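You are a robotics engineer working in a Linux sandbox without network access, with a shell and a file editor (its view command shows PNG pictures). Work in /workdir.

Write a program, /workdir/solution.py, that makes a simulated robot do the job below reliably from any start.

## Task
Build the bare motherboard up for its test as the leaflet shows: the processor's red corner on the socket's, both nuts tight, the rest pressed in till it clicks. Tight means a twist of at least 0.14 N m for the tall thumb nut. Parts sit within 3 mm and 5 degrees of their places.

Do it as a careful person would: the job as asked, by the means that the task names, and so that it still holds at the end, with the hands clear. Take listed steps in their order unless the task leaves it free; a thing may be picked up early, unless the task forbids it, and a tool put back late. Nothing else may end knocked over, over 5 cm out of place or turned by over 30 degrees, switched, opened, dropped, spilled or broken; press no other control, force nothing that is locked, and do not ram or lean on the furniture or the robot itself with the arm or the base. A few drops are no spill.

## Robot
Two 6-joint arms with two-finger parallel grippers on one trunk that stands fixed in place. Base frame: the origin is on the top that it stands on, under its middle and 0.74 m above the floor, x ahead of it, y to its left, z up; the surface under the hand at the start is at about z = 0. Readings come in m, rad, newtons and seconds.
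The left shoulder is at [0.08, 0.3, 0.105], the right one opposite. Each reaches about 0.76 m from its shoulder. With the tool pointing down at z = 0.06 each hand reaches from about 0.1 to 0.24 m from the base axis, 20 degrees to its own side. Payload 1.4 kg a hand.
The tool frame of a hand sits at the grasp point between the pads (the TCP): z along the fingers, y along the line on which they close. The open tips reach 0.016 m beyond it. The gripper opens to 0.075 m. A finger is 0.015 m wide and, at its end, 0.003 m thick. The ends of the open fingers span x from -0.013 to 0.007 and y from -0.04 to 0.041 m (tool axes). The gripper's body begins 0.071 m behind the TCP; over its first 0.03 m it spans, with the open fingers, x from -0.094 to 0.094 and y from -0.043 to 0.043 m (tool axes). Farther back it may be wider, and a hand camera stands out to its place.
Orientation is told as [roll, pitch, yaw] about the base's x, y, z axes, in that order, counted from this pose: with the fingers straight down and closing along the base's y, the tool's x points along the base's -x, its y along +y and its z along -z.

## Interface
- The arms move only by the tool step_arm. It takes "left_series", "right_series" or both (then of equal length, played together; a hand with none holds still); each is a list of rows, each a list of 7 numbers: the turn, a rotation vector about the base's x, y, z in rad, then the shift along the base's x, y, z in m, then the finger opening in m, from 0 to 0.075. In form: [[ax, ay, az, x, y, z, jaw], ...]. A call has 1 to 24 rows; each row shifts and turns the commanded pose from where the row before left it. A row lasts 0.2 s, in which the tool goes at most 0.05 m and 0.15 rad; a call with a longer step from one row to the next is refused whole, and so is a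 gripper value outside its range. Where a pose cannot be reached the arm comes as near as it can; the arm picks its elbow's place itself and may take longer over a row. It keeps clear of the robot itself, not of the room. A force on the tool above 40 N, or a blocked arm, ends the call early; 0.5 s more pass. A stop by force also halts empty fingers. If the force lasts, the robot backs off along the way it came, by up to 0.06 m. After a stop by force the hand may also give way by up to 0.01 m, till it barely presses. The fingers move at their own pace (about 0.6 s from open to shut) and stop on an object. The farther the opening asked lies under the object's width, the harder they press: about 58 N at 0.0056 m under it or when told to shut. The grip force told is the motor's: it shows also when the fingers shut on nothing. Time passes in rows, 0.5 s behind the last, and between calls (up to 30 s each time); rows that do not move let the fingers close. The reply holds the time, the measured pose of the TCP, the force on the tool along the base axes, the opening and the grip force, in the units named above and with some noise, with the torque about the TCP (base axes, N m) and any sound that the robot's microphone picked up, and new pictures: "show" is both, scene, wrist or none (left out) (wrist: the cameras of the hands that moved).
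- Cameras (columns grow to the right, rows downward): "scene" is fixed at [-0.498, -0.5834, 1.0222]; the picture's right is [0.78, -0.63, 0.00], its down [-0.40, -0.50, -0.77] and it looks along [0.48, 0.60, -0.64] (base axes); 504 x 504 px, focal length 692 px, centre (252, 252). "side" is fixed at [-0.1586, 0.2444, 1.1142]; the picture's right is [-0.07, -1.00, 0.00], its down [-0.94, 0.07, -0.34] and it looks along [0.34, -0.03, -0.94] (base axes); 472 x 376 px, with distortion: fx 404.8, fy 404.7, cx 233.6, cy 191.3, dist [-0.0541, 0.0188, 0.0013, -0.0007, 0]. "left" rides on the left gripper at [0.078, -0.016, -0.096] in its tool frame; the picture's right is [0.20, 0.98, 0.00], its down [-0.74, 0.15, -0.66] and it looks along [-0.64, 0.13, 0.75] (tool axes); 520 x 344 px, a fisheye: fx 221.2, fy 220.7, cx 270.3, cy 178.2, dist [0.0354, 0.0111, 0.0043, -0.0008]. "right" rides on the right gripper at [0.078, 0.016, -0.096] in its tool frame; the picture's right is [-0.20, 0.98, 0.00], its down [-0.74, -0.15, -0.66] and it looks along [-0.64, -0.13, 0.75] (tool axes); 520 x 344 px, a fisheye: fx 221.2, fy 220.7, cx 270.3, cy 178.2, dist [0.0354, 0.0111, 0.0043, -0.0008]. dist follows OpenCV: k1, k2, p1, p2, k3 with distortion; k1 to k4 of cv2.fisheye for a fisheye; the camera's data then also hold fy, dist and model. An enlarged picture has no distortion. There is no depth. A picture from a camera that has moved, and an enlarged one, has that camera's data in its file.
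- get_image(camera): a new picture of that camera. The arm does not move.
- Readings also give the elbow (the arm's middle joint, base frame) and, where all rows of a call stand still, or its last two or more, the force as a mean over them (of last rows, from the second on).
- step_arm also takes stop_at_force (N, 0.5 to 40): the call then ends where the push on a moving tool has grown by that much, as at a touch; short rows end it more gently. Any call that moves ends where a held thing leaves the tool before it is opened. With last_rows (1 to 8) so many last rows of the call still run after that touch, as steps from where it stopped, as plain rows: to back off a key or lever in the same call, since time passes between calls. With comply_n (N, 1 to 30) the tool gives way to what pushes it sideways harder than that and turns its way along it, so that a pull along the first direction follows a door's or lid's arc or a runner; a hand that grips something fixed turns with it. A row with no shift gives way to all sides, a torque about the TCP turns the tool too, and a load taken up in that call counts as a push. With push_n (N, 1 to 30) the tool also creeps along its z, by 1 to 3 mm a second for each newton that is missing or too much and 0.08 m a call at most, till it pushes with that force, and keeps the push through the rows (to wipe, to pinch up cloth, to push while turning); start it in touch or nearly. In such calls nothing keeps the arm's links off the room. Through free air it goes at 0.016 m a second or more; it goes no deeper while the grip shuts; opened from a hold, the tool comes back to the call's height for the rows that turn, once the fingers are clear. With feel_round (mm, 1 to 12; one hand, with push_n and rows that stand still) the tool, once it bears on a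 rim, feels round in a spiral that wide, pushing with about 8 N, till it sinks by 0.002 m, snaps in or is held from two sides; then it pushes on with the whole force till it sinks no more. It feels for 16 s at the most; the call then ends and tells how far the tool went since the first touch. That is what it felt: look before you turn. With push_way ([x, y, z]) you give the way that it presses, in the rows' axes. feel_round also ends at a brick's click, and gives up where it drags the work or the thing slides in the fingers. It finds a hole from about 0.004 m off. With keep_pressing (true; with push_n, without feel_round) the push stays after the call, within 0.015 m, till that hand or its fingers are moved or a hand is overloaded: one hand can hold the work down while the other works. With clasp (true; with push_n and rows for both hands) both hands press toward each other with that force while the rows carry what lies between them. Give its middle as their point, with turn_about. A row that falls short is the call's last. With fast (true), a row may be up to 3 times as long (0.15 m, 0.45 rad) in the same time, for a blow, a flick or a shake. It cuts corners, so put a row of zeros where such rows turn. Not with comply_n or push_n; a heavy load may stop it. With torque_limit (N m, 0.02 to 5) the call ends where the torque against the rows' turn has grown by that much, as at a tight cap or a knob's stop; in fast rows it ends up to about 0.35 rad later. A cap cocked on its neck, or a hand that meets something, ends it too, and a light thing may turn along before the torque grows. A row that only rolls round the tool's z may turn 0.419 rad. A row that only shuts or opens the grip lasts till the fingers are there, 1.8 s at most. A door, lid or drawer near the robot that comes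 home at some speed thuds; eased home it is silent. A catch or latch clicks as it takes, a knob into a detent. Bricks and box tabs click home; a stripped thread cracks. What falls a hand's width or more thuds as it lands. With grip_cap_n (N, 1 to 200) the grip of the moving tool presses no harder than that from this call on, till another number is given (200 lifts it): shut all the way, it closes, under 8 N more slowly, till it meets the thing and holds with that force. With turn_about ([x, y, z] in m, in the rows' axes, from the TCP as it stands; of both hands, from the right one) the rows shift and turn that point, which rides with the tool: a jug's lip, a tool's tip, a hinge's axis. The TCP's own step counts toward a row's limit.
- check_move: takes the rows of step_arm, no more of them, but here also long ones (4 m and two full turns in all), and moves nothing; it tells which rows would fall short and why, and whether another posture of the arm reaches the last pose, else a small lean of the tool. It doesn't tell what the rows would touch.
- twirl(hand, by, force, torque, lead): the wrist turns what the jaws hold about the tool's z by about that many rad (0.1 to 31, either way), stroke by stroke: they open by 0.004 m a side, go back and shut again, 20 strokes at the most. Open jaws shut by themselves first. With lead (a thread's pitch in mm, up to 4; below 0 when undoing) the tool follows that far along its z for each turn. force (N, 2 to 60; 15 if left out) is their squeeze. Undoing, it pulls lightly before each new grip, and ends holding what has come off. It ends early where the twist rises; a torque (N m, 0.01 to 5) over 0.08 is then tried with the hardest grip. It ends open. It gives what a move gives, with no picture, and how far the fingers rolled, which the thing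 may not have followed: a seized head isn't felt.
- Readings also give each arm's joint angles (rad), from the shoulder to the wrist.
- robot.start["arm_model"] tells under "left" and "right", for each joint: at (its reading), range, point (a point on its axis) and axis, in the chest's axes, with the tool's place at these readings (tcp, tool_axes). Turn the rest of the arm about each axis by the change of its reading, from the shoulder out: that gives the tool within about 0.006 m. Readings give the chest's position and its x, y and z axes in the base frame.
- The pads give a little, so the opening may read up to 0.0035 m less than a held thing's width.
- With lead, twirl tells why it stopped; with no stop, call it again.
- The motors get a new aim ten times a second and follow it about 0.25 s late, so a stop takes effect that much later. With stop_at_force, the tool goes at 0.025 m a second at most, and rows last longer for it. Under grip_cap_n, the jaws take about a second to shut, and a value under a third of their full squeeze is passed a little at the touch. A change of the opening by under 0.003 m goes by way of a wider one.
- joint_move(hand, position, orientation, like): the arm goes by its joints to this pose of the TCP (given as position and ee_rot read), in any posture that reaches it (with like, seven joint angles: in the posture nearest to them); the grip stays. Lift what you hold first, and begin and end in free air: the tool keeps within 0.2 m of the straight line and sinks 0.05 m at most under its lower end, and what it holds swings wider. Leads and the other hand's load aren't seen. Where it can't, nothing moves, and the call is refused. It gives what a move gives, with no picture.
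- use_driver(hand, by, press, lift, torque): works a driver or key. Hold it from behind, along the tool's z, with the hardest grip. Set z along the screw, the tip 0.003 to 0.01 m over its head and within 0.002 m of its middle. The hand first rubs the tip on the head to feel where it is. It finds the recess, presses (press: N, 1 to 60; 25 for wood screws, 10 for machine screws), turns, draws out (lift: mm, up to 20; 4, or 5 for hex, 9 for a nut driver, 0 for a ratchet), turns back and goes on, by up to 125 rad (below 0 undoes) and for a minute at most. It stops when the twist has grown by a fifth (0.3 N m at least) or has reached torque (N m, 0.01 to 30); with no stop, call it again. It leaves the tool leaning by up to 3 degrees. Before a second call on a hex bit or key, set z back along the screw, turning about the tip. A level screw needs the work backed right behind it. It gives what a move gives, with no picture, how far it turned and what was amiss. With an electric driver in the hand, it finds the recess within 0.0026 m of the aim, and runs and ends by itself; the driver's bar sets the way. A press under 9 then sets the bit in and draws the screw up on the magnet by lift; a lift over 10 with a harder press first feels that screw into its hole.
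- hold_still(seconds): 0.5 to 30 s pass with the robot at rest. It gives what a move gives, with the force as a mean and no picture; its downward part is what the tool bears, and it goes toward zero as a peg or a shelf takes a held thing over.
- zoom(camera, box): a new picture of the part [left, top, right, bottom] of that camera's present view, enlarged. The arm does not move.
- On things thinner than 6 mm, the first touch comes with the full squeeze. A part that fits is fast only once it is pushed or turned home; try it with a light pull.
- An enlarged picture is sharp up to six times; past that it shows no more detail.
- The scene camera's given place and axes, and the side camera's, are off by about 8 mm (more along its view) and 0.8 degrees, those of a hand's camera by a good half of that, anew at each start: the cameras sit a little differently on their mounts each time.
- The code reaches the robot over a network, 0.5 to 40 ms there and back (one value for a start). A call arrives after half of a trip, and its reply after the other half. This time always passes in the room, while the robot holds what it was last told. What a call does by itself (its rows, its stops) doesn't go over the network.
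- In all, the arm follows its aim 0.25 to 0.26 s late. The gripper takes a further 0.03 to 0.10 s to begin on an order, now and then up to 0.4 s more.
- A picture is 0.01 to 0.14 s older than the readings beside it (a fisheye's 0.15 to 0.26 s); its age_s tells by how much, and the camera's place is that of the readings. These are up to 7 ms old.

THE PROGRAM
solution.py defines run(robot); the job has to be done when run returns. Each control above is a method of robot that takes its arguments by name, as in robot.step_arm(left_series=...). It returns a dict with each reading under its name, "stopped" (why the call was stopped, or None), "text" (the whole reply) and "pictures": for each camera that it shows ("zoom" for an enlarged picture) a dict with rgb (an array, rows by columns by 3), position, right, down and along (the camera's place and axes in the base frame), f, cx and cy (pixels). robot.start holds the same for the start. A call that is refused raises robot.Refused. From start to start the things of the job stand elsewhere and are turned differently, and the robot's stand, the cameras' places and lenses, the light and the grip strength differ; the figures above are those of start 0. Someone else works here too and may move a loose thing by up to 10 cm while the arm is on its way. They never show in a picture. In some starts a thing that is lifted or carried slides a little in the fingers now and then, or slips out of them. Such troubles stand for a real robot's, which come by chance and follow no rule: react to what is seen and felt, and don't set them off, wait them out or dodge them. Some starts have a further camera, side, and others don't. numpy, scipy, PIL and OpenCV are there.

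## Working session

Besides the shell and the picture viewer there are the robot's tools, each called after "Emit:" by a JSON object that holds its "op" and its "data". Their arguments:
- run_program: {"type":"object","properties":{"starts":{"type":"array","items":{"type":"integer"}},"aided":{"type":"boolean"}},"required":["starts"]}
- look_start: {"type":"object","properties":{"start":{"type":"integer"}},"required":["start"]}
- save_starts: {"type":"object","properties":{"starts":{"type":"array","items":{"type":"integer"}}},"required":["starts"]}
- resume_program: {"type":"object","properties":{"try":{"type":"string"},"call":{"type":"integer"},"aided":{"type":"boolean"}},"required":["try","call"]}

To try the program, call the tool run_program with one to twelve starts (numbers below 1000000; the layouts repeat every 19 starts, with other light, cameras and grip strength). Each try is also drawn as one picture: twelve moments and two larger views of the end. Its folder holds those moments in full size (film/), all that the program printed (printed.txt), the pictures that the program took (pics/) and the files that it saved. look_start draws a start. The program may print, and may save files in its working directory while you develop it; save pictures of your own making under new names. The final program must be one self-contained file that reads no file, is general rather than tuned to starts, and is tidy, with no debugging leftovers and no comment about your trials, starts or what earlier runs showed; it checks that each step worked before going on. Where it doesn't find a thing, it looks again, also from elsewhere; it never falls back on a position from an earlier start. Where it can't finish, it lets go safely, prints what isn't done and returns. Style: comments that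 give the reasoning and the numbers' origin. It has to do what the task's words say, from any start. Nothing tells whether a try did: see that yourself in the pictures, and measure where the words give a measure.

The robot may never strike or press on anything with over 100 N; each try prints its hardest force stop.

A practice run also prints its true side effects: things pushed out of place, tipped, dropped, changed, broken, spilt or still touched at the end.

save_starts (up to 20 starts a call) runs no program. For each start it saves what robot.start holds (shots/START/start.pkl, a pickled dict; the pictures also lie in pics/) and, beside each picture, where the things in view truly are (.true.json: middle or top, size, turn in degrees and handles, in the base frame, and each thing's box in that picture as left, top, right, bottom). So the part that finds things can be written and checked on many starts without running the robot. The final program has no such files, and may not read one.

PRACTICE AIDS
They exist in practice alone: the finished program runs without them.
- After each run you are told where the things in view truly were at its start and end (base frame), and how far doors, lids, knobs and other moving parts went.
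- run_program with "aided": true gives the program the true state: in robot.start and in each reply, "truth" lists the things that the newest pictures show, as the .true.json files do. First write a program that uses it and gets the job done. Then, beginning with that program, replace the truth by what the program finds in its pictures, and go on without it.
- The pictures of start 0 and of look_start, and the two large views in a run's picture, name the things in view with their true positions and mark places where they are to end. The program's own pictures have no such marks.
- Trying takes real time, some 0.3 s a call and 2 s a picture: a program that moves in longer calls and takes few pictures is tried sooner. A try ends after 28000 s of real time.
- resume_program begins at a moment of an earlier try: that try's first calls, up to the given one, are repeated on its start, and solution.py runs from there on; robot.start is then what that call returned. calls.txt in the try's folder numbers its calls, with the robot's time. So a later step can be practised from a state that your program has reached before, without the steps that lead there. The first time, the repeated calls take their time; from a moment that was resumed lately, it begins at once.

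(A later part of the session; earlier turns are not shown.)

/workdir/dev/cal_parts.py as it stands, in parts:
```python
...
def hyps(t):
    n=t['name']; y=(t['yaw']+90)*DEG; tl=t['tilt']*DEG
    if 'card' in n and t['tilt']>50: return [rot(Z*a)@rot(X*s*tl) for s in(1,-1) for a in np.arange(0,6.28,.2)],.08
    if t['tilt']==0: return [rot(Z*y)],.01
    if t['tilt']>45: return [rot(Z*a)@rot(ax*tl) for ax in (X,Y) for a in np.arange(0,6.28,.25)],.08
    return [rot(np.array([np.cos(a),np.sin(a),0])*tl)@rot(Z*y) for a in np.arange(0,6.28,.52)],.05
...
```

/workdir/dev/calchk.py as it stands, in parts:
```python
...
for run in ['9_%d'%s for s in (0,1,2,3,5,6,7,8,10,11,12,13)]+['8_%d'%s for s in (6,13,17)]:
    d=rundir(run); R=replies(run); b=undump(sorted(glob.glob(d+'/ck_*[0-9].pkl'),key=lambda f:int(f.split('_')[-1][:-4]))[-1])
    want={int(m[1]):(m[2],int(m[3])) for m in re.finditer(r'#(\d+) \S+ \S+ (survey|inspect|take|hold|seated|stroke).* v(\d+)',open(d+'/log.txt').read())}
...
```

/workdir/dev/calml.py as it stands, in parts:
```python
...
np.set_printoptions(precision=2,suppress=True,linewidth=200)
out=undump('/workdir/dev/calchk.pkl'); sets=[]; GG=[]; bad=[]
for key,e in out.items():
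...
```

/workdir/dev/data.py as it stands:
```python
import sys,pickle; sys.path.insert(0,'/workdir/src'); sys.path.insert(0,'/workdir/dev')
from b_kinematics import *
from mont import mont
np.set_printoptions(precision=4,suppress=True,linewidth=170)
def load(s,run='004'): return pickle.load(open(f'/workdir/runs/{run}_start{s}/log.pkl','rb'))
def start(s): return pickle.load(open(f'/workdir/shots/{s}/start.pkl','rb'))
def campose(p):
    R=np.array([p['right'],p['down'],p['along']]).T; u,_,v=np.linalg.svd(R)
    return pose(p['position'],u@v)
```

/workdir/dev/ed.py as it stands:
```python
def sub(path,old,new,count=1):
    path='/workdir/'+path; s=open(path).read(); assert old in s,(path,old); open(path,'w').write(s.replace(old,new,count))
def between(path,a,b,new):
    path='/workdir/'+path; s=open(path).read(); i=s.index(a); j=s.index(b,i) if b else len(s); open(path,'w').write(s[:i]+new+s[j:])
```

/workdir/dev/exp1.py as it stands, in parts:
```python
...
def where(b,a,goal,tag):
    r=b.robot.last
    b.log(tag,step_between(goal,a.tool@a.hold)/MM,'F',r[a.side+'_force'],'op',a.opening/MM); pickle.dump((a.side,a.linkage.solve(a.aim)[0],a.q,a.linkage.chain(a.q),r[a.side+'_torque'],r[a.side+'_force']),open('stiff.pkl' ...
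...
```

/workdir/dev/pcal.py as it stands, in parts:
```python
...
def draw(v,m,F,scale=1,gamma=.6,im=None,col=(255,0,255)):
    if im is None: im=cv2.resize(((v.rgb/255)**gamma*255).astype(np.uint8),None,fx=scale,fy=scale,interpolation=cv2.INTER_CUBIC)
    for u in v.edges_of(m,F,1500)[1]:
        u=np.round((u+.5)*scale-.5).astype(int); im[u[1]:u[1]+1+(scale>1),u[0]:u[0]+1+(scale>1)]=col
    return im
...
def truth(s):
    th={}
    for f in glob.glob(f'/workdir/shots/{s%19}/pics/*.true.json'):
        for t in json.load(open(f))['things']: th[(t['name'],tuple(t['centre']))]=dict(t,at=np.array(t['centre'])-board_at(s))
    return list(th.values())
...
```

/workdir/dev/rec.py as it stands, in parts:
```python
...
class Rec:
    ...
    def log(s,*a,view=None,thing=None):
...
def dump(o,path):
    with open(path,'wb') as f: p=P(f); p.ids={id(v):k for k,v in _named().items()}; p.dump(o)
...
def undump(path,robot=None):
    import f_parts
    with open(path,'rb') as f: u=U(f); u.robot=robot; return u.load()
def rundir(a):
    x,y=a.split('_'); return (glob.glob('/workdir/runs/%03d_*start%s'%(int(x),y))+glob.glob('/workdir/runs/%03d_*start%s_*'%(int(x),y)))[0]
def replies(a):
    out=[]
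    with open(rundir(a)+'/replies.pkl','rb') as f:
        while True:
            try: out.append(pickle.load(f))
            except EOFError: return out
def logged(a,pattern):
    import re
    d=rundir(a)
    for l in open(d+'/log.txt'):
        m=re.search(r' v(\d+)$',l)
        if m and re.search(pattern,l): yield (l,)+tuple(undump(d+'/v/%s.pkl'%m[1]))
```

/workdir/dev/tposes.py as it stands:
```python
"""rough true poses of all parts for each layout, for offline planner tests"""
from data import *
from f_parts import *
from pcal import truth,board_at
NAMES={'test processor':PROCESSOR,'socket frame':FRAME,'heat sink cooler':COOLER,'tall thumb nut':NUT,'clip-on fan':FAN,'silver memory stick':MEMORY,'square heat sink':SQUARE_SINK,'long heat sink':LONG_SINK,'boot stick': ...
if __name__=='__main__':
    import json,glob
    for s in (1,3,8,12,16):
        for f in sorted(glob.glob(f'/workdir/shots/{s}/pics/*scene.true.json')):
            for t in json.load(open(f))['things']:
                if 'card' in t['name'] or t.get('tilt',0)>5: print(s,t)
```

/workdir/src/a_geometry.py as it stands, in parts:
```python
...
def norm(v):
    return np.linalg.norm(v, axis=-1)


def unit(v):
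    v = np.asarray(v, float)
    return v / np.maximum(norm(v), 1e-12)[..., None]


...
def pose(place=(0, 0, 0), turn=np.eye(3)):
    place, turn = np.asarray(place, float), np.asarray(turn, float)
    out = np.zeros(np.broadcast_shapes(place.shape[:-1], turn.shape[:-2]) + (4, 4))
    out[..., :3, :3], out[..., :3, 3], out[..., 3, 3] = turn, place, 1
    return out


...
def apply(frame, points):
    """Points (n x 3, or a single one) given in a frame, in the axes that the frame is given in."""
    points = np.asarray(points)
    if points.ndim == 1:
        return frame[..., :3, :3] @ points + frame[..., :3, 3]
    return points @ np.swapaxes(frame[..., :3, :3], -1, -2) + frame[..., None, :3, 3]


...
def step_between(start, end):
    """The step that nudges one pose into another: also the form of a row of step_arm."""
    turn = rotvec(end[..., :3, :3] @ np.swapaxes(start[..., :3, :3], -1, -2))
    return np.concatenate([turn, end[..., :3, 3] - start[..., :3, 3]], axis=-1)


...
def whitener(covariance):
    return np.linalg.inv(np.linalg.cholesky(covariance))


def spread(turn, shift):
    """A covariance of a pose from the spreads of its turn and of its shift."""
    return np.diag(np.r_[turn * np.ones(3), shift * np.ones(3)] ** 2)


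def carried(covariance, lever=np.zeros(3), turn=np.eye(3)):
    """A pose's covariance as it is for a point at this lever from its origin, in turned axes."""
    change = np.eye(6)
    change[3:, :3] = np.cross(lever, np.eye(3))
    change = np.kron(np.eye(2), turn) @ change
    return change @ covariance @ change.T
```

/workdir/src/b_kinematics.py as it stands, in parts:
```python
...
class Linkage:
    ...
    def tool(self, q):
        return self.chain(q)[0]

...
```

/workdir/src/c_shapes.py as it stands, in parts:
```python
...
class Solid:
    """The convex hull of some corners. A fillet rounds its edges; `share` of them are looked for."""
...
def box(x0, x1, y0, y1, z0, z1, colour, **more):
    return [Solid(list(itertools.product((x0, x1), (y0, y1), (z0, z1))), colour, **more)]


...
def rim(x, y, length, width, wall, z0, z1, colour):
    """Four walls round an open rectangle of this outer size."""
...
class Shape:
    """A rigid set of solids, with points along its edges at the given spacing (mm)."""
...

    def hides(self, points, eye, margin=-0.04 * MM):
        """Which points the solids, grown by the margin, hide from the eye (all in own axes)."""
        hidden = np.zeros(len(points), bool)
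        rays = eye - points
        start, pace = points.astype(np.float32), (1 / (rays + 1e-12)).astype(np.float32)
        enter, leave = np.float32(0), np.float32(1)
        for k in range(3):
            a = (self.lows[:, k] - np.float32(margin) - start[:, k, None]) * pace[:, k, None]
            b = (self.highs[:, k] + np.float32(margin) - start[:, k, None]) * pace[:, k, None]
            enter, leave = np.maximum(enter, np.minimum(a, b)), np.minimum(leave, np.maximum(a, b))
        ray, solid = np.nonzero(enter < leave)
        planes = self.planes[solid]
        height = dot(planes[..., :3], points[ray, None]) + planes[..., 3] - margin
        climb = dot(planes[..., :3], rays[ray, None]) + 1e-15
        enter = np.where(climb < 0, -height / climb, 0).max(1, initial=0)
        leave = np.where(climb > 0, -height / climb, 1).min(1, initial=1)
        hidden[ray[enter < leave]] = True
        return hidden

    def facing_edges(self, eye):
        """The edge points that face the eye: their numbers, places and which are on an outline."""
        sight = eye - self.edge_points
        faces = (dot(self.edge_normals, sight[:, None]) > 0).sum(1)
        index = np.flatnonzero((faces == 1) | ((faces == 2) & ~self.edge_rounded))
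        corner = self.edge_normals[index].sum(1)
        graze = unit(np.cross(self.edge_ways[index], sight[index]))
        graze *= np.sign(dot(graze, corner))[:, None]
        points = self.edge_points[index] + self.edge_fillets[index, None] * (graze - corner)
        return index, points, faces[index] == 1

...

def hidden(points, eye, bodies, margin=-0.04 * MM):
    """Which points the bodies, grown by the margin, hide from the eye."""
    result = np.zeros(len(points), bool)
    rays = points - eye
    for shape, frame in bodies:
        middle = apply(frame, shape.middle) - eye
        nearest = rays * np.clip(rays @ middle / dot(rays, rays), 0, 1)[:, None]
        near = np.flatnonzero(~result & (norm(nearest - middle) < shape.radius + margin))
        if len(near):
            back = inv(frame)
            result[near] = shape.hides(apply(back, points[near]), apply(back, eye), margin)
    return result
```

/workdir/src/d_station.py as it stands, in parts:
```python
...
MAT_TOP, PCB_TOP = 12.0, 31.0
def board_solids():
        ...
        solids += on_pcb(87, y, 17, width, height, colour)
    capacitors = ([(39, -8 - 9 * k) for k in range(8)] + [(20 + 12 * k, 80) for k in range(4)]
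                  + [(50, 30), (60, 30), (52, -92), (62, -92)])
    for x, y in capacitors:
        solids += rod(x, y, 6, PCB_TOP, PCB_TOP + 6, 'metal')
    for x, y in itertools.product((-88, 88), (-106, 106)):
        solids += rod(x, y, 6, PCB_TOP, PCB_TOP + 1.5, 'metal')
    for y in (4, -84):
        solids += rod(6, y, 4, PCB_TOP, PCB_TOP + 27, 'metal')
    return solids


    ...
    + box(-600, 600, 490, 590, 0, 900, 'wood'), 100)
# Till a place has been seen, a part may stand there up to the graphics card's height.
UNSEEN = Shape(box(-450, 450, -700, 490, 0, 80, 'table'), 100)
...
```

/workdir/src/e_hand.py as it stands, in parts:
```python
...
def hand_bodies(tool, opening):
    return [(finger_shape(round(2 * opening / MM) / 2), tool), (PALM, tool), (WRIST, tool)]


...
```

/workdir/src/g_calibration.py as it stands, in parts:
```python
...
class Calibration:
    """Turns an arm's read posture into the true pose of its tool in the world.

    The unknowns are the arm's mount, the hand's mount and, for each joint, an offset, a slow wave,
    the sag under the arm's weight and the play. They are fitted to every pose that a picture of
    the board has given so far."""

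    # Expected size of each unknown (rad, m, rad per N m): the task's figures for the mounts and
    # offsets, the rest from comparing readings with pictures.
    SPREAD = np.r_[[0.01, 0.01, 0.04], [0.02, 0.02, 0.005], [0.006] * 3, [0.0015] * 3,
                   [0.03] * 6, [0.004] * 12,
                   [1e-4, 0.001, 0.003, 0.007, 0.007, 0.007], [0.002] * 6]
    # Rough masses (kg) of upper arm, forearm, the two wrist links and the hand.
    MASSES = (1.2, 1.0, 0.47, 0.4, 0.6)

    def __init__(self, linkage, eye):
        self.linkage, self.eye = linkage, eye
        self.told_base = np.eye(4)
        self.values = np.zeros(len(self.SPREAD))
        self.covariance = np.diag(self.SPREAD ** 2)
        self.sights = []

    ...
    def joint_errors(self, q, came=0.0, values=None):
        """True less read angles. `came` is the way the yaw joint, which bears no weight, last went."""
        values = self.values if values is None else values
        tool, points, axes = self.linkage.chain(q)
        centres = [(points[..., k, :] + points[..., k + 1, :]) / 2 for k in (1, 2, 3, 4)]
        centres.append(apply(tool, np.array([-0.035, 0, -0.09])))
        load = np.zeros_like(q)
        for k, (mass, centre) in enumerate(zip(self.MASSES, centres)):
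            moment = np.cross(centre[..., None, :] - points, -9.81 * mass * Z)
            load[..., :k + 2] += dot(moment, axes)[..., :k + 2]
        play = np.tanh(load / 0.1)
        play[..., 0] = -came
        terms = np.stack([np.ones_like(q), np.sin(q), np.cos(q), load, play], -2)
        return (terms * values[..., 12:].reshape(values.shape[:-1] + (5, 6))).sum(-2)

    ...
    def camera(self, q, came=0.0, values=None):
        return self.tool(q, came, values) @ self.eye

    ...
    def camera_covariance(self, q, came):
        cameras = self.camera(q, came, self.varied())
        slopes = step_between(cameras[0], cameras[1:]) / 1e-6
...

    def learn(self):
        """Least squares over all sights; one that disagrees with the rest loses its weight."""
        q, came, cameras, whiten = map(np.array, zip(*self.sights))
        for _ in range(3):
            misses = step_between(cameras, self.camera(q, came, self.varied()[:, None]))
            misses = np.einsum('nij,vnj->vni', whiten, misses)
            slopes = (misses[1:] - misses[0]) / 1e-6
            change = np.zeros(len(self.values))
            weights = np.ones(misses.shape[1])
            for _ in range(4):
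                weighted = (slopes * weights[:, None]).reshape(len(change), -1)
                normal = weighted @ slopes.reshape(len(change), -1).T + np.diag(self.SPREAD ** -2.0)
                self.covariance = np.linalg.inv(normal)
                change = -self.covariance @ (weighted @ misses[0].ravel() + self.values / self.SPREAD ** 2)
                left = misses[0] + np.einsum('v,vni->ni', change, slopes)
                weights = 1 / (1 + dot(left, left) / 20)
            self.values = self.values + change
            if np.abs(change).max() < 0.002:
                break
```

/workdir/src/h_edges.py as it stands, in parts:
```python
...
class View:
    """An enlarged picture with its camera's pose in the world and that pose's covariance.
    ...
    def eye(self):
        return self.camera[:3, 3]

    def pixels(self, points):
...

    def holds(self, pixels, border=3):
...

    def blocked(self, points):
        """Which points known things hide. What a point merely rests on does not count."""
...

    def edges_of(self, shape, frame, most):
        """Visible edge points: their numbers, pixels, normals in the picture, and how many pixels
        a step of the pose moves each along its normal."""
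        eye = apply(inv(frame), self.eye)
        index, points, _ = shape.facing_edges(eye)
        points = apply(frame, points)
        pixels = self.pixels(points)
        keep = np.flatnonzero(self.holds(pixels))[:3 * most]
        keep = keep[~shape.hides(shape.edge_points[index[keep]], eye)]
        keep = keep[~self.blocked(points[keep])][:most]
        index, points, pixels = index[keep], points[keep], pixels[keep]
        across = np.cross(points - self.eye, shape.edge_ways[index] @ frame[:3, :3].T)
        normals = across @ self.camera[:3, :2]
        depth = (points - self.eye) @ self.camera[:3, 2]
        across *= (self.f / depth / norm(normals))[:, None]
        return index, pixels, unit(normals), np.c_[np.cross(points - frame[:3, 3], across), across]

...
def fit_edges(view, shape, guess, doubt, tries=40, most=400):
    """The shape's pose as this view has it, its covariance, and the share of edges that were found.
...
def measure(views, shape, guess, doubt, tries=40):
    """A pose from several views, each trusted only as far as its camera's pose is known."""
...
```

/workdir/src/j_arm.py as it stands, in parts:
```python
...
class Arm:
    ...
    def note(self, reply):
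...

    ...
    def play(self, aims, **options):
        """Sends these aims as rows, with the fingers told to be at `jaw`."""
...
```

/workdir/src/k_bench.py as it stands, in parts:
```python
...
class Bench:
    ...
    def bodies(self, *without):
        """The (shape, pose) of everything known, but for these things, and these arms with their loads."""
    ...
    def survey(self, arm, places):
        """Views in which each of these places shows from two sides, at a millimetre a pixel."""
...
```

```bash
cd /workdir && ls runs/009_start10/pics | head -8; ls runs/009_start10/pics | wc -l; cat runs/009_start10/pics/$(ls runs/009_start10/pics | grep zoom.json | head -1) | tr -d ' \n' | cut -c1-500; cat > dev/replay.py <<'E'
"""views of a recorded run, with the arm states"""
from rec import *
from m_handle import *
import json
def zooms(run):
    d=rundir(run); R=replies(run); b=undump(sorted(glob.glob(d+'/ck_*[0-9].pkl'),key=lambda f:int(f.split('_')[-1][:-4]))[0])
    files=iter(sorted(glob.glob(d+'/pics/*zoom*.png'),key=lambda f:int(os.path.basename(f).split('_')[0])))
    for i,(n,kw,r) in enumerate(R,1):
        if 'time_s' in r:
            for a in b.arms: a.note(r)
        if n=='zoom':
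            f=next(files); p=json.load(open(f[:-4]+'.json')); p['rgb']=cv2.imread(f)[...,::-1].copy()
            yield i,b,b.arms[kw['camera']=='right'],p
E
cat > /tmp/a.py <<'E'
import sys; sys.path.insert(0,'/workdir/dev')
from replay import *
from pcal import draw
ims=[]
for run,ii in (('9_10',(22,26,47)),('9_5',(83,95,98))):
    for i,b,a,p in zooms(run):
        if i>max(ii): break
        if i in ii:
            s=[x for x in a.calibration.sights if np.abs(x[0]-a.q).max()<1e-9][0]; v=View(p,s[2],spread(.01,.003),hand_bodies(s[2]@inv(a.calibration.eye),a.opening)[:2]); ims.append(draw(v,BOARD,np.eye(4),gamma=.8))
            for D,n in ((spread(.001,.0002),0),(spread(.01,.003),40),(spread(.02,.006),300)):
                seen,left,q=fit_edges(v,BOARD,np.eye(4),carried(D,-v.eye),n,700); print(i,round(q,2),(step_between(v.camera,inv(seen)@v.camera)*1e3).round(1),round(v.grain,1))
cv2.imwrite('/tmp/m.png',np.vstack([np.hstack(ims[:3]),np.hstack(ims[3:])])[...,::-1])
E
OMP_NUM_THREADS=1 python3 /tmp/a.py
```

```text
000_left.json
000_left.png
000_right.json
000_right.png
000_scene.json
000_scene.png
000_side.json
000_side.png
186
{"position":[0.1906,-0.2834,0.2792],"right":[0.1444,0.9802,0.1353],"down":[0.1067,-0.1514,0.9827],"along":[0.9838,-0.1275,-0.1264],"f":539.2,"cx":248.6,"cy":250.6,"age_s":0.194}
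22 0.52 [ 0.1 -0.1  0.1  0.   0.  -0. ] 1.5
22 0.87 [11.6 -3.1  3.6 -1.8  7.8  9.2] 1.5
22 0.86 [12.4 -3.1  3.7 -1.8  7.7  9.3] 1.5
26 0.9 [-0.2 -0.1 -0.   0.   0.   0.1] 1.4
26 0.9 [-3.1 -1.4  0.2 -0.2  0.5  0.7] 1.4
26 0.91 [-3.2 -1.5  0.2 -0.2  0.5  0.7] 1.4
47 0.83 [-0.1  0.1  0.4  0.  -0.1  0.1] 1.5
47 0.83 [-1.6  2.4  0.9  0.2 -0.2  0.8] 1.5
47 0.83 [-1.7  2.4  0.9  0.2 -0.2  0.8] 1.5
83 0.68 [-0.3  0.3  1.2 -0.2  0.   0.1] 1.7
83 0.9 [ 11.2 -10.1  26.3  -3.1  -5.8  -0.2] 1.7
83 0.9 [ 14.7 -11.8  27.6  -3.4  -6.7  -0.5] 1.7
95 0.83 [ 0.1  1.5 -0.2 -0.9  0.1  0.1] 1.6
95 0.9 [ 0.1 -9.4  4.6 -3.3 -0.5 -0.8] 1.6
95 0.9 [  0.1 -10.6   4.6  -3.5  -0.5  -1.1] 1.6
98 0.83 [ 0.1 -0.4  0.3 -0.1 -0.   0. ] 2.1
98 0.84 [ 0.9 -3.7  1.5 -0.7 -0.4 -0.5] 2.1
98 0.84 [ 0.9 -3.9  1.6 -0.7 -0.4 -0.6] 2.1
```

View /tmp/m.png

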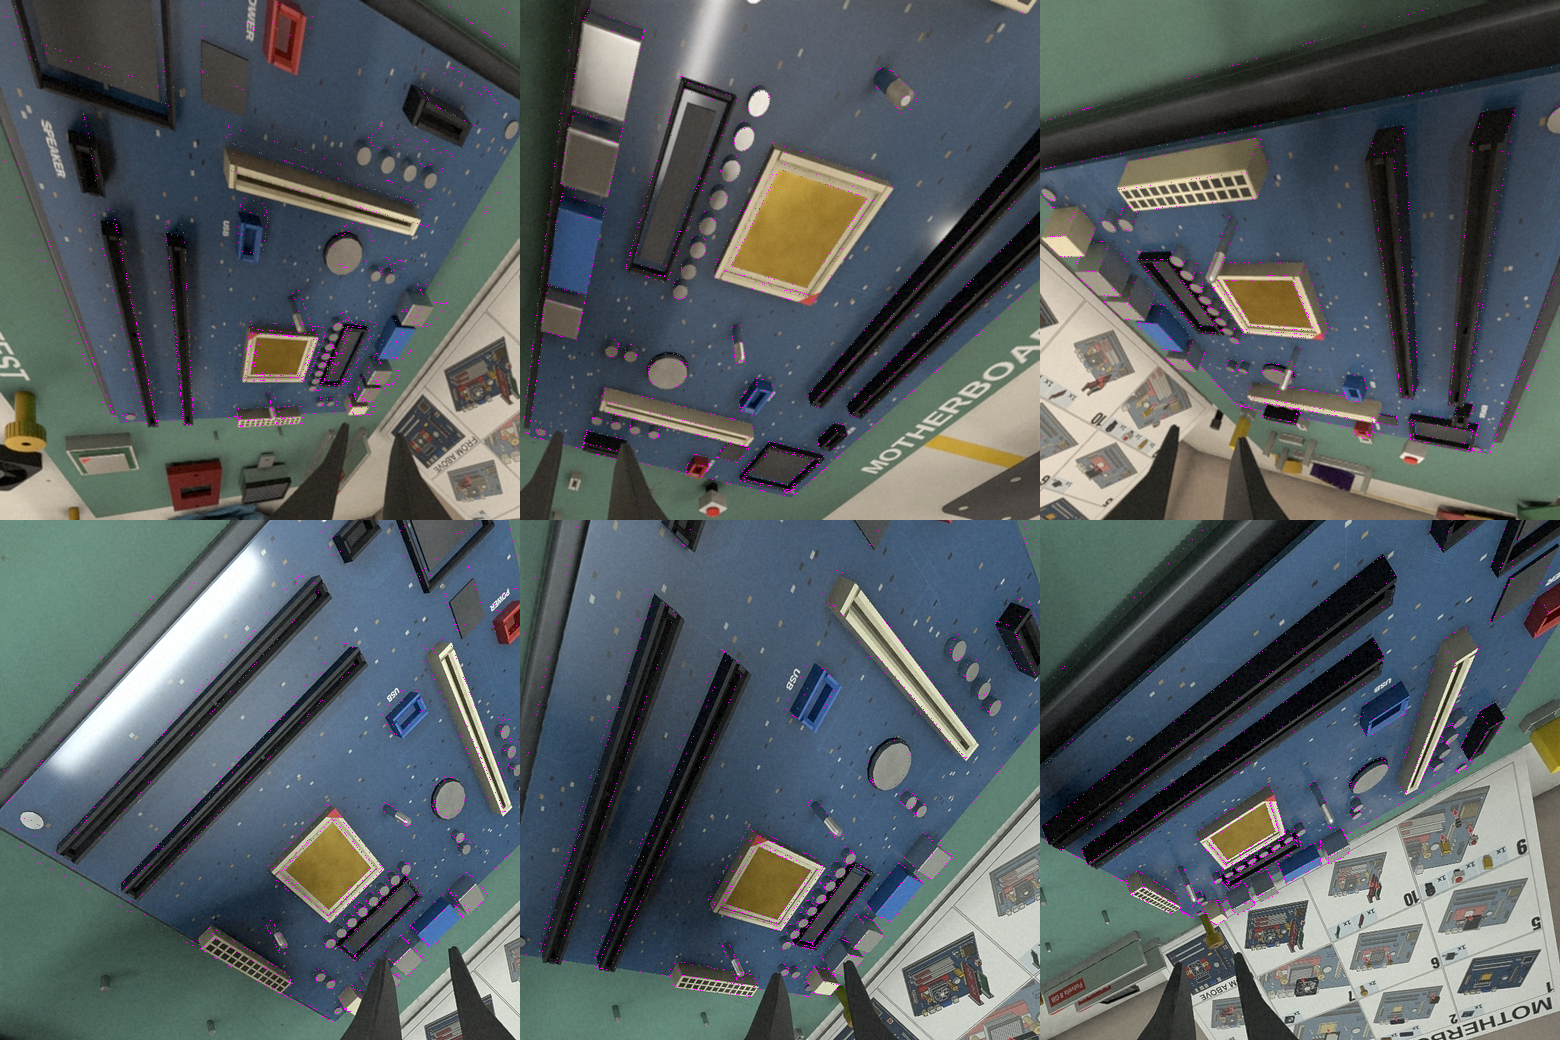

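```bash
cd /workdir && cat > dev/calchk.py <<'E'
import sys; sys.path.insert(0,'/workdir/dev')
from replay import *
import re
out={}
for run in ['9_%d'%s for s in (0,1,2,3,5,6,7,8,10,11,12,13)]+['8_%d'%s for s in (6,13,17)]:
    d=rundir(run)
    want={int(m[1]):(m[2],int(m[3])) for m in re.finditer(r'#(\d+) \S+ \S+ (survey|inspect|take|hold|seated|stroke).* v(\d+)',open(d+'/log.txt').read())}
    for i,b,a,p in zooms(run):
        S=out.setdefault((run,a.side),dict(cal=a.calibration,S=[]))['S']
        v=View(p,a.tool@a.calibration.eye,None,hand_bodies(a.tool,a.opening)[:2])
        if i in want:
            w,th=undump(d+'/v/%d.pkl'%want[i][1]); v.blockers=[x for x in w.blockers if x[0] not in (BOARD,HOLDERS,MAT,TABLE)]+([th] if th else [])
        if len(v.edges_of(BOARD,np.eye(4),700)[0])<400 or (S and np.abs(S[-1]['q']-a.q).max()<.1): continue
        seen=np.eye(4)
        for k in range(2): seen,left,q=fit_edges(v,BOARD,seen,carried(spread(.01,.003),-v.eye),40,700)
        cam=inv(seen)@v.camera; D=carried(left,v.eye)
        if q>.7: S.append(dict(i=i,tag=want[i][0] if i in want else 'board',v=want.get(i,(0,0))[1],q=a.q,came=a.came,c6=np.r_[a.came,np.zeros(5)],cam=cam,D=D,quality=q))
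    print(run,[len(out[run,a.side]['S']) for a in b.arms],end='; ')
dump(out,'/workdir/dev/calchk.pkl')
E
OMP_NUM_THREADS=1 python3 dev/calchk.py;  OMP_NUM_THREADS=1 python3 dev/calml.py
```

```text
9_0 [24, 10]; 9_1 [18, 15]; 9_2 [17, 16]; 9_3 [14, 13]; 9_5 [16, 18]; 9_6 [17, 21]; 9_7 [13, 14]; 9_8 [18, 17]; 9_10 [24, 11]; 9_11 [18, 15]; 9_12 [18, 12]; 9_13 [15, 15]; 8_6 [16, 14]; 8_13 [19, 21]; 8_17 [26, 13]; 
 3173.8216513833663 base=0.88 came0=2.00 came1=1.00 came2=1.00 came3=1.00 came4=1.00 came5=1.00 handpos=0.19 handrot=4.35 len=0.40 measboard=1.41 measother=1.34 off0=0.34 off1=6.91 off2=0.17 off3=29.74 off4=27.19 off5=46.90 play1=0.41 play2=0.68 play3=2.02 play4=3.86 play5=0.10 sag0=1.00 sag1=0.77 sag2=1.24 sag3=5.58 sag4=6.82 sag5=0.89 scale0=0.02 scale1=0.10 scale2=0.02 scale3=2.38 scale4=0.20 scale5=0.03 skew=0.66 wave1_0=0.03 wave1_1=0.51 wave1_2=0.02 wave1_3=0.31 wave1_4=1.17 wave1_5=0.02 wave2_0=0.41 wave2_1=0.76 wave2_2=0.02 wave2_3=0.02 wave2_4=0.02 wave2_5=0.02 wave3_0=0.16 wave3_1=0.10 wave3_2=0.02 wave3_3=0.02 wave3_4=0.07 wave3_5=0.02 white0=1.03 white1=0.02 white2=0.02 white3=0.02 white4=0.02 white5=0.02 wpos=0.23 wrot=0.02
came0=-2.1(0.5) came4=0.0(31.6) len=0.7(0.7) len=-1.6(0.6) len=-0.8(0.6) len=0.1(0.5) skew=-0.2(0.6) skew=0.1(0.5) skew=0.8(0.6) skew=0.1(0.4) handrot=3.5(1.1) handrot=1.3(1.2) handrot=-3.3(23.0) handpos=-0.2(0.1) handpos=-0.1(1.0) handpos=-0.6(0.2) play1=2.2(0.9) play2=2.0(22.6) play3=1.4(0.9) play4=3.5(1.1) play5=0.6(3.4) sag1=1.3(0.7) sag2=-0.3(1.0) sag3=8.8(2.4) sag4=5.5(5.8) sag5=1.2(31.4) scale1=-0.7(4.6) scale2=3.7(2.2) scale3=2.4(2.3) scale4=0.7(1.9) scale5=-0.1(0.1) off1=-1.4(4.4) off2=2.0(22.6) off3=5.2(8.6) off4=5.4(6.9) off5=-2.8(23.0)
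came0=-2.0(0.5) came4=0.0(31.6) len=2.0(0.6) len=-2.3(0.6) len=-1.7(0.5) len=0.4(0.4) skew=0.9(0.5) skew=-0.1(0.5) skew=-1.1(0.6) skew=1.1(0.4) handrot=-3.4(1.1) handrot=2.9(1.2) handrot=-5.3(23.0) handpos=-0.2(0.1) handpos=-0.3(1.0) handpos=-1.0(0.2) play1=0.9(0.5) play2=-4.0(22.6) play3=2.0(0.6) play4=3.3(1.1) play5=-1.4(3.3) sag1=1.3(0.8) sag2=-0.5(1.0) sag3=8.1(2.1) sag4=5.2(5.0) sag5=1.4(31.4) scale1=3.8(5.9) scale2=7.3(2.1) scale3=2.3(2.2) scale4=1.3(1.7) scale5=-0.2(0.1) off1=-2.9(4.6) off2=-4.0(22.6) off3=-10.2(8.3) off4=0.9(6.9) off5=-4.6(23.0)
('9_2', 'right') board 0 [ 4. 17. 26.  2. 11. -9.]
('9_6', 'left') survey 2 [-45.  -7.   1.  -0.   7.  -7.]
('9_8', 'left') survey 4 [-29.   4.  -8.   5.   2. -10.]
('9_10', 'left') survey 7 [39.  8. -2.  1. -7. -5.]
('8_17', 'right') inspect 58 [-2. 10. -3. -1.  5. -3.]
```

```bash
cd /workdir && cp -r src /tmp/src_ctx4 && python3 - <<'E'
import sys; sys.path.insert(0,'dev')
from ed import *
between('src/g_calibration.py',"    The unknowns are","    # Rough masses",'''    The unknowns are the arm's mount, the hand's mount and, for each joint, an offset, a scale, the
    sag under the arm's weight and the play. They are fitted to every pose that a picture of the
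    board has given so far."""

    # What to expect of each unknown, and give or take how much (rad, m, rad per N m): the task's
    # figures for the mounts and offsets, the rest from comparing readings with pictures.
    EXPECTED = np.r_[np.zeros(24), [0, 0.0012, 0.0008, 0.007, 0.007, 0.007], [0.002] * 6]
    SPREAD = np.r_[[0.01, 0.01, 0.04], [0.02, 0.02, 0.005], [0.005] * 3, [0.001] * 3,
                   [0.01, 0.01, 0.01, 0.035, 0.035, 0.05], [0.002] * 6,
                   [1e-4, 0.0007, 0.0012, 0.003, 0.004, 0.004], [0.0005] + [0.001] * 5]
''')
sub('src/g_calibration.py',"self.values = np.zeros(len(self.SPREAD))","self.values = self.EXPECTED")
sub('src/g_calibration.py',"np.sin(q), np.cos(q), load","q, load")
sub('src/g_calibration.py',"(5, 6)","(4, 6)")
sub('src/g_calibration.py',"""                change = -self.covariance @ (weighted @ misses[0].ravel() + self.values / self.SPREAD ** 2)
""","""                change = -self.covariance @ (weighted @ misses[0].ravel() + pull)
""")
sub('src/g_calibration.py',"""            change = np.zeros(len(self.values))
""","""            pull = (self.values - self.EXPECTED) / self.SPREAD ** 2
""")
s=open('src/g_calibration.py').read().replace("reshape(len(change), -1)","reshape(len(pull), -1)"); open('src/g_calibration.py','w').write(s)
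between('src/c_shapes.py',"    def hides(","    def facing_edges",'''    def cast(self, eye, rays, margin=0.0):
        """After how many of its lengths each ray from the eye (in own axes) meets the solids, grown
        by the margin, and the colour that it meets."""
        pace = (1 / (rays + 1e-12)).astype(np.float32)
        lows, highs = np.float32(self.lows - margin - eye), np.float32(self.highs + margin - eye)
        enter, leave = np.float32(0), np.float32(np.inf)
        for k in range(3):
            a, b = lows[:, k] * pace[:, k, None], highs[:, k] * pace[:, k, None]
            enter, leave = np.maximum(enter, np.minimum(a, b)), np.minimum(leave, np.maximum(a, b))
        ray, solid = np.nonzero(enter < leave)
        depth = (margin - self.planes @ np.r_[eye, 1])[solid]
        climb = dot(self.planes[solid, :, :3], rays[ray, None]) + 1e-15
        enter = np.where(climb < 0, depth / climb, 0).max(1, initial=0)
        leave = np.where(climb > 0, depth / climb, np.inf).min(1, initial=np.inf)
        hits = np.flatnonzero(enter < leave)
        hits = hits[np.argsort(-enter[hits])]  # so that the nearest is written last
        reach, colour = np.full(len(rays), np.inf), np.full(len(rays), -1)
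        reach[ray[hits]], colour[ray[hits]] = enter[hits], self.colours[solid[hits]]
        return reach, colour

''')
between('src/c_shapes.py',"def hidden(",None,'''def cast(eye, rays, bodies, margin=0.0):
    """As Shape.cast, for several bodies."""
    reach, colour = np.full(len(rays), np.inf), np.full(len(rays), -1)
    ways = unit(rays)
    for shape, frame in bodies:
        middle = apply(frame, shape.middle) - eye
        near = np.flatnonzero(middle @ middle - np.maximum(ways @ middle, 0) ** 2
                              < (shape.radius + margin) ** 2)
        for first in range(0, len(near), 4000):
            some = near[first:first + 4000]
            met, paint = shape.cast(apply(inv(frame), eye), rays[some] @ frame[:3, :3], margin)
            colour[some] = np.where(met < reach[some], paint, colour[some])
            reach[some] = np.minimum(met, reach[some])
    return reach, colour


def hidden(points, eye, bodies, margin=-0.04 * MM):
    """Which points the bodies, grown by the margin, hide from the eye."""
    return cast(eye, points - eye, bodies, margin)[0] < 1
''')
sub('src/h_edges.py',"~shape.hides(shape.edge_points[index[keep]], eye)","~hidden(shape.edge_points[index[keep]], eye, [(shape, np.eye(4))])")
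sub('src/c_shapes.py',"""           'wood']""","""           'other']""")
between('src/d_station.py',"MAT = ","# Till a place",'''MAT = Shape(box(-155, 165, -340, 340, 0, MAT_TOP - 1, 'other')
            + box(-155, 165, -340, 340, MAT_TOP - 1, MAT_TOP, 'mat'), 5)
# The table has a rectangle of yellow tape on it.
TABLE = Shape(box(-450, 450, -700, 520, -50, 0, 'table') + rim(-85, 283, 524, 455, 12, 0, 0.1, 'gold'), 100)
# What bounds the work place: the leaflet behind the mat, a wall to its left, laundry to its right.
SURROUNDINGS = Shape(
    [Solid([(x, y, z) for x, z in ((184, 0), (378, 0), (281, 268)) for y in (-222, 204)], 'other'),
     Solid([(x, y, z) for z, half, near in ((0, 140, -365), (100, 110, -400), (145, 60, -440))
            for x in (-half, half) for y in (near, -1000 - near)], 'other')]
    + box(-600, 600, 490, 590, 0, 900, 'other'), 100)
''')
sub('src/d_station.py',"PCB_TOP + 27, 'metal'","PCB_TOP + 24.5, 'metal'")
E
cat > dev/mkviews.py <<'E'
"""re-calibrated survey views and true part poses of the run 009 layouts -> dev/survey.pkl"""
import sys; sys.path.insert(0,'/workdir/dev')
from replay import *
from tposes import NAMES
from cal_parts import hyps
from pcal import truth
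np.set_printoptions(precision=1,suppress=True,linewidth=170)
C=undump('/workdir/dev/calchk.pkl'); errs=[]
for run in ['9_%d'%s for s in (0,1,2,3,5,6,7,8,10,11,12,13)]+['8_17']:
    st=int(run[2:]); d=rundir(run); want={int(m[1]):m[2] for m in re.finditer(r'#(\d+) \S+ \S+ (survey|inspect [a-z ]+) .* v(\d+)',open(d+'/log.txt').read())}; cal={}
    for side in ('left','right'):
        o=C[run,side]['cal']; S=C[run,side]['S']; c=cal[side]=Calibration(o.linkage,o.eye); c.told_base=o.told_base
        allS=[(s['q'],s['came'],s['cam'],whitener(2*s['D']+spread(.0015,.00035))) for s in S]
        c.sights=allS[:8]; c.learn(); errs+=[step_between(c.tool(s['q'],s['came']),s['cam']@inv(c.eye)) for s in S[8:] if s['tag'] in('hold','seated','stroke','board')]
        c.sights=allS; c.learn()
    V=[]; close=[]
    for i,b,a,p in zooms(run):
        if i not in want: continue
        for x in b.arms: x.calibration=cal[x.side]; x.tool=x.calibration.tool(x.q,x.came)
        for t in b.things: t.pose=None
        cam=a.tool@a.calibration.eye; v=View(p,cam,a.calibration.camera_covariance(a.q,a.came)+spread(.0015,.00035),b.bodies(a)+hand_bodies(a.tool,a.opening)[:2]+a.bodies()[3:4])
        (V if want[i]=='survey' else close).append(v if want[i]=='survey' else (want[i][8:],v))
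    T=[]
    for t in truth(st):
        if t['name'] not in NAMES: continue
        K=NAMES[t['name']]; W=sorted([v for v in V if v.holds(v.pixels(t['at']),15) and not v.blocked(t['at'][None]+.003*Z)[0]],key=lambda v:norm(v.eye-t['at'])/v.f)[:3]; Rs,sd=hyps(t); c=[]
        for R in Rs:
            F,D,q=measure(W,K.shape,pose(t['at']-R@K.shape.middle,R),carried(spread(sd,.001),-R@K.shape.middle),10); c.append((q.mean() if len(q) else 0,F))
        q,F=max(c,key=lambda x:x[0]); T.append((K,F,q,t))
    dump((V,close,T),'/workdir/dev/views%d.pkl'%st)
print(np.percentile(np.abs(errs),[50,90,100],axis=0)*1e3)
E
cp dev/replay.py /tmp/replay_old.py; python3 - <<'E'
import sys; sys.path.insert(0,'/workdir/dev')
from ed import *
sub('dev/replay.py',"    files=iter","    for a in b.arms:\n        if len(a.calibration.values)!=len(Calibration.SPREAD): a.calibration.values=Calibration.EXPECTED\n    files=iter")
E
time OMP_NUM_THREADS=1 python3 dev/mkviews.py; du -sh dev
```

```text
[[ 2.5  2.4  1.1  0.4  0.3  0.3]
 [ 5.5  6.2  3.8  1.6  1.1  1. ]
 [ 9.8 20.1 25.8  2.3 12.7  8.5]]
239M	dev
real	2m12.685s
user	2m10.745s
sys	0m0.666s
```

```bash
cd /workdir && cat > dev/colours.py <<'E'
import sys; sys.path.insert(0,'/workdir/dev')
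from rec import *
from m_handle import *
np.set_printoptions(precision=2,suppress=True,linewidth=170)
rng=np.random.default_rng(0); D=[]
for st in (0,1,2,3,5,6,7,8,10,11,12,13,17):
    V,close,T=undump('/workdir/dev/views%d.pkl'%st); T=[t for t in T if t[2]>.55]
    for v in V:
        u=np.stack(np.meshgrid(np.arange(260),np.arange(260)),-1).reshape(-1,2)*2+.5; rays=np.c_[(u-v.centre)/v.f,np.ones(len(u))]@v.camera[:3,:3].T
        r,c=cast(v.eye,rays,v.blockers); c[r>.6]=-1
        rs,_=cast(v.eye,rays,STATION); c[r<rs]=-1
        for K,F,_,_ in T:
            r2,c2=cast(v.eye,rays,[(K.shape,F)]); m=(r2<r); c[m]=np.where(r2[m]<.5,c2[m]+20*(1+KINDS.index(K)),-1); r[m]=r2[m]
        c=c.reshape(260,260).astype(np.float32); k=np.ones((3,3)); c=np.where(cv2.erode(c,k)==cv2.dilate(c,k),c,-1).astype(int).ravel()
        px=np.log(cv2.resize(v.rgb,(260,260),interpolation=cv2.INTER_AREA).reshape(-1,3)+12.)
        D.append((st,{int(x):(int((c==x).sum()),rng.permutation(px[c==x])[:300 if x<20 else 60]) for x in np.unique(c) if x>=0}))
pickle.dump(D,open('/workdir/dev/colours.pkl','wb'))
E
time OMP_NUM_THREADS=1 python3 dev/colours.py
cat > dev/colours2.py <<'E'
import sys; sys.path.insert(0,'/workdir/dev')
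from rec import *
from m_handle import *
np.set_printoptions(precision=2,suppress=True,linewidth=170)
D=pickle.load(open('/workdir/dev/colours.pkl','rb')); M=np.array([[1/3,1/3,1/3],[1,-1,0],[0,-1,1]]).T
D=[{k:(n,p@M) for k,(n,p) in d.items()} for s,d in D]; bg=(0,1,9); g=np.zeros((len(D),3))
for it in range(4):
    mu={k:np.median(np.concatenate([d[k][1]-x for d,x in zip(D,g) if k in d]),0) for k in bg}
    g=np.array([np.median(np.concatenate([(d[k][1]-mu[k])[:d[k][0]//150+1] for k in bg if k in d]),0) for d in D])
print('gain',np.percentile(g,[1,16,50,84,99],axis=0).T)
for k in sorted({k for d in D for k in d},key=lambda k:(k%20,k)):
    P=np.concatenate([d[k][1]-x for d,x in zip(D,g) if k in d])
    if len(P)>60: print('%-7s %-16s %5d'%(COLOURS[k%20],KINDS[k//20-1].name if k>=20 else '',len(P)),*np.percentile(P,[5,25,50,75,95],axis=0).T)
E
python3 dev/colours2.py
```

```text
gain [[-0.31 -0.14 -0.    0.21  0.34]
 [-0.06 -0.03  0.01  0.04  0.06]
 [-0.05 -0.02 -0.    0.03  0.04]]
mat                      72672 [4.18 4.45 4.56 4.64 4.75] [-0.3  -0.28 -0.27 -0.25 -0.21] [-0.18 -0.17 -0.16 -0.15 -0.14]
table                    72499 [4.77 5.04 5.14 5.22 5.34] [0.01 0.03 0.03 0.04 0.05] [-0.13 -0.12 -0.11 -0.1  -0.09]
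black                    53661 [2.82 3.34 3.7  4.09 4.45] [-0.2  -0.06 -0.02 -0.    0.03] [-0.14 -0.05 -0.03 -0.01  0.08]
black   socket frame       116 [2.71 3.   3.9  4.58 5.24] [0.01 0.04 0.18 0.45 0.8 ] [-0.13 -0.07 -0.06 -0.03  0.01]
black   cooler            3334 [2.85 3.07 3.27 3.6  3.98] [-0.13 -0.06 -0.02  0.01  0.06] [-0.15 -0.1  -0.07 -0.04 -0.  ]
black   thumb nut          130 [2.6  2.78 3.01 3.47 3.63] [0.18 0.29 0.37 0.44 0.57] [-1.39 -0.81 -0.48 -0.33 -0.08]
black   fan               4479 [2.69 3.12 3.37 3.7  4.12] [-0.08 -0.01  0.01  0.04  0.08] [-0.14 -0.1  -0.06 -0.03  0.01]
black   buzzer            2761 [2.87 3.47 3.86 4.17 4.49] [-0.21 -0.06  0.    0.02  0.05] [-0.17 -0.11 -0.07 -0.04 -0.01]
black   graphics card     3941 [2.97 3.66 3.9  4.06 4.38] [-0.03 -0.    0.02  0.05  0.2 ] [-0.11 -0.06 -0.04 -0.03 -0.01]
black   network card      1541 [3.58 3.9  4.   4.14 4.29] [-0.07 -0.01  0.    0.01  0.04] [-0.13 -0.06 -0.04 -0.03 -0.02]
white                    29066 [3.87 4.27 4.72 5.11 5.33] [-0.01  0.02  0.04  0.05  0.08] [-0.3  -0.23 -0.2  -0.16 -0.08]
white   fan               1625 [4.86 5.09 5.18 5.24 5.35] [0.01 0.02 0.02 0.03 0.04] [-0.11 -0.1  -0.09 -0.09 -0.08]
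white   start button      2314 [4.39 4.59 4.79 5.02 5.34] [-0.06 -0.01  0.01  0.03  0.05] [-0.18 -0.15 -0.12 -0.09 -0.06]
metal                    52292 [3.92 4.22 4.46 4.81 5.18] [-0.18 -0.04 -0.01  0.02  0.04] [-0.17 -0.13 -0.11 -0.08  0.12]
metal   processor         4357 [4.66 4.9  5.03 5.24 5.52] [-0.01  0.01  0.02  0.02  0.04] [-0.09 -0.08 -0.07 -0.06 -0.03]
metal   cooler            5549 [3.67 4.1  4.33 4.7  5.3 ] [-0.23 -0.05 -0.    0.02  0.05] [-0.15 -0.1  -0.07 -0.04 -0.  ]
metal   memory stick      5935 [4.2  4.32 4.42 4.8  5.43] [-0.26 -0.22 -0.15 -0.02  0.02] [-0.2  -0.18 -0.16 -0.1  -0.06]
metal   graphics card     2114 [3.98 4.19 4.38 4.5  4.75] [-0.26 -0.14 -0.05  0.03  0.52] [-0.21 -0.15 -0.13 -0.11 -0.06]
metal   network card      2327 [3.9  4.3  4.63 4.79 5.34] [-0.24 -0.09  0.01  0.04  0.07] [-0.24 -0.16 -0.13 -0.11 -0.03]
red                       3966 [3.12 3.58 4.01 4.35 4.75] [0.33 0.69 0.85 1.01 1.32] [-0.2  -0.13 -0.08 -0.03  0.13]
red     processor          214 [4.31 4.48 4.61 4.65 4.92] [0.45 0.77 0.86 0.93 1.  ] [-0.19 -0.16 -0.14 -0.12 -0.06]
red     socket frame      6068 [3.28 3.71 3.89 4.14 4.74] [0.79 1.04 1.18 1.24 1.28] [-0.28 -0.21 -0.18 -0.15 -0.1 ]
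red     memory stick      3230 [3.77 4.06 4.25 4.45 4.69] [0.24 0.34 0.46 0.83 0.94] [-0.19 -0.13 -0.11 -0.1  -0.08]
red     start button       949 [4.03 4.25 4.43 4.58 4.93] [0.69 0.82 1.11 1.24 1.36] [-0.28 -0.2  -0.16 -0.1  -0.06]
red     graphics card     5044 [3.95 4.13 4.23 4.34 4.71] [0.41 0.79 0.9  0.95 1.  ] [-0.15 -0.12 -0.1  -0.07 -0.04]
gold                     38120 [4.22 4.47 4.66 4.8  5.16] [0.04 0.19 0.21 0.23 0.26] [-1.18 -1.08 -0.96 -0.88 -0.43]
gold    square heat sink  4244 [3.32 3.78 4.02 4.3  4.84] [-0.06  0.18  0.22  0.26  0.39] [-1.17 -0.99 -0.89 -0.75 -0.57]
gold    thumb nut         5606 [3.63 3.96 4.29 4.52 5.02] [-0.08  0.14  0.24  0.26  0.29] [-1.16 -1.05 -0.99 -0.9  -0.66]
gold    boot stick        3307 [3.97 4.17 4.28 4.48 4.99] [0.1  0.15 0.16 0.18 0.2 ] [-1.59 -1.43 -1.32 -1.12 -0.86]
gold    graphics card     3250 [4.07 4.23 4.34 4.52 5.14] [0.1  0.22 0.25 0.27 0.29] [-1.07 -0.96 -0.92 -0.87 -0.7 ]
gold    network card      1494 [3.94 4.23 4.38 4.67 5.37] [0.02 0.21 0.24 0.26 0.28] [-1.03 -0.95 -0.92 -0.87 -0.28]
purple  long heat sink    4511 [3.1  3.5  3.76 4.06 4.52] [0.08 0.25 0.33 0.4  0.51] [0.25 0.5  0.6  0.68 0.92]
green   processor         1507 [4.07 4.28 4.45 4.64 4.86] [-0.39 -0.31 -0.22 -0.14 -0.09] [-0.33 -0.27 -0.22 -0.15 -0.11]
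green   network card      3449 [3.73 4.08 4.21 4.31 4.66] [-0.52 -0.46 -0.42 -0.33 -0.13] [-0.41 -0.38 -0.35 -0.3  -0.15]
blue                     50770 [4.11 4.34 4.43 4.54 4.78] [-0.34 -0.29 -0.25 -0.19 -0.03] [0.02 0.19 0.23 0.25 0.28]
blue    graphics card     1481 [4.03 4.39 4.55 4.66 4.96] [-0.5  -0.46 -0.43 -0.32 -0.13] [0.28 0.42 0.45 0.47 0.49]
other                    70070 [3.97 4.43 4.75 5.07 5.33] [-0.34  0.01  0.03  0.1   0.21] [-0.35 -0.15 -0.11 -0.08  0.13]
real	0m48.896s
user	0m47.927s
sys	0m0.480s
```

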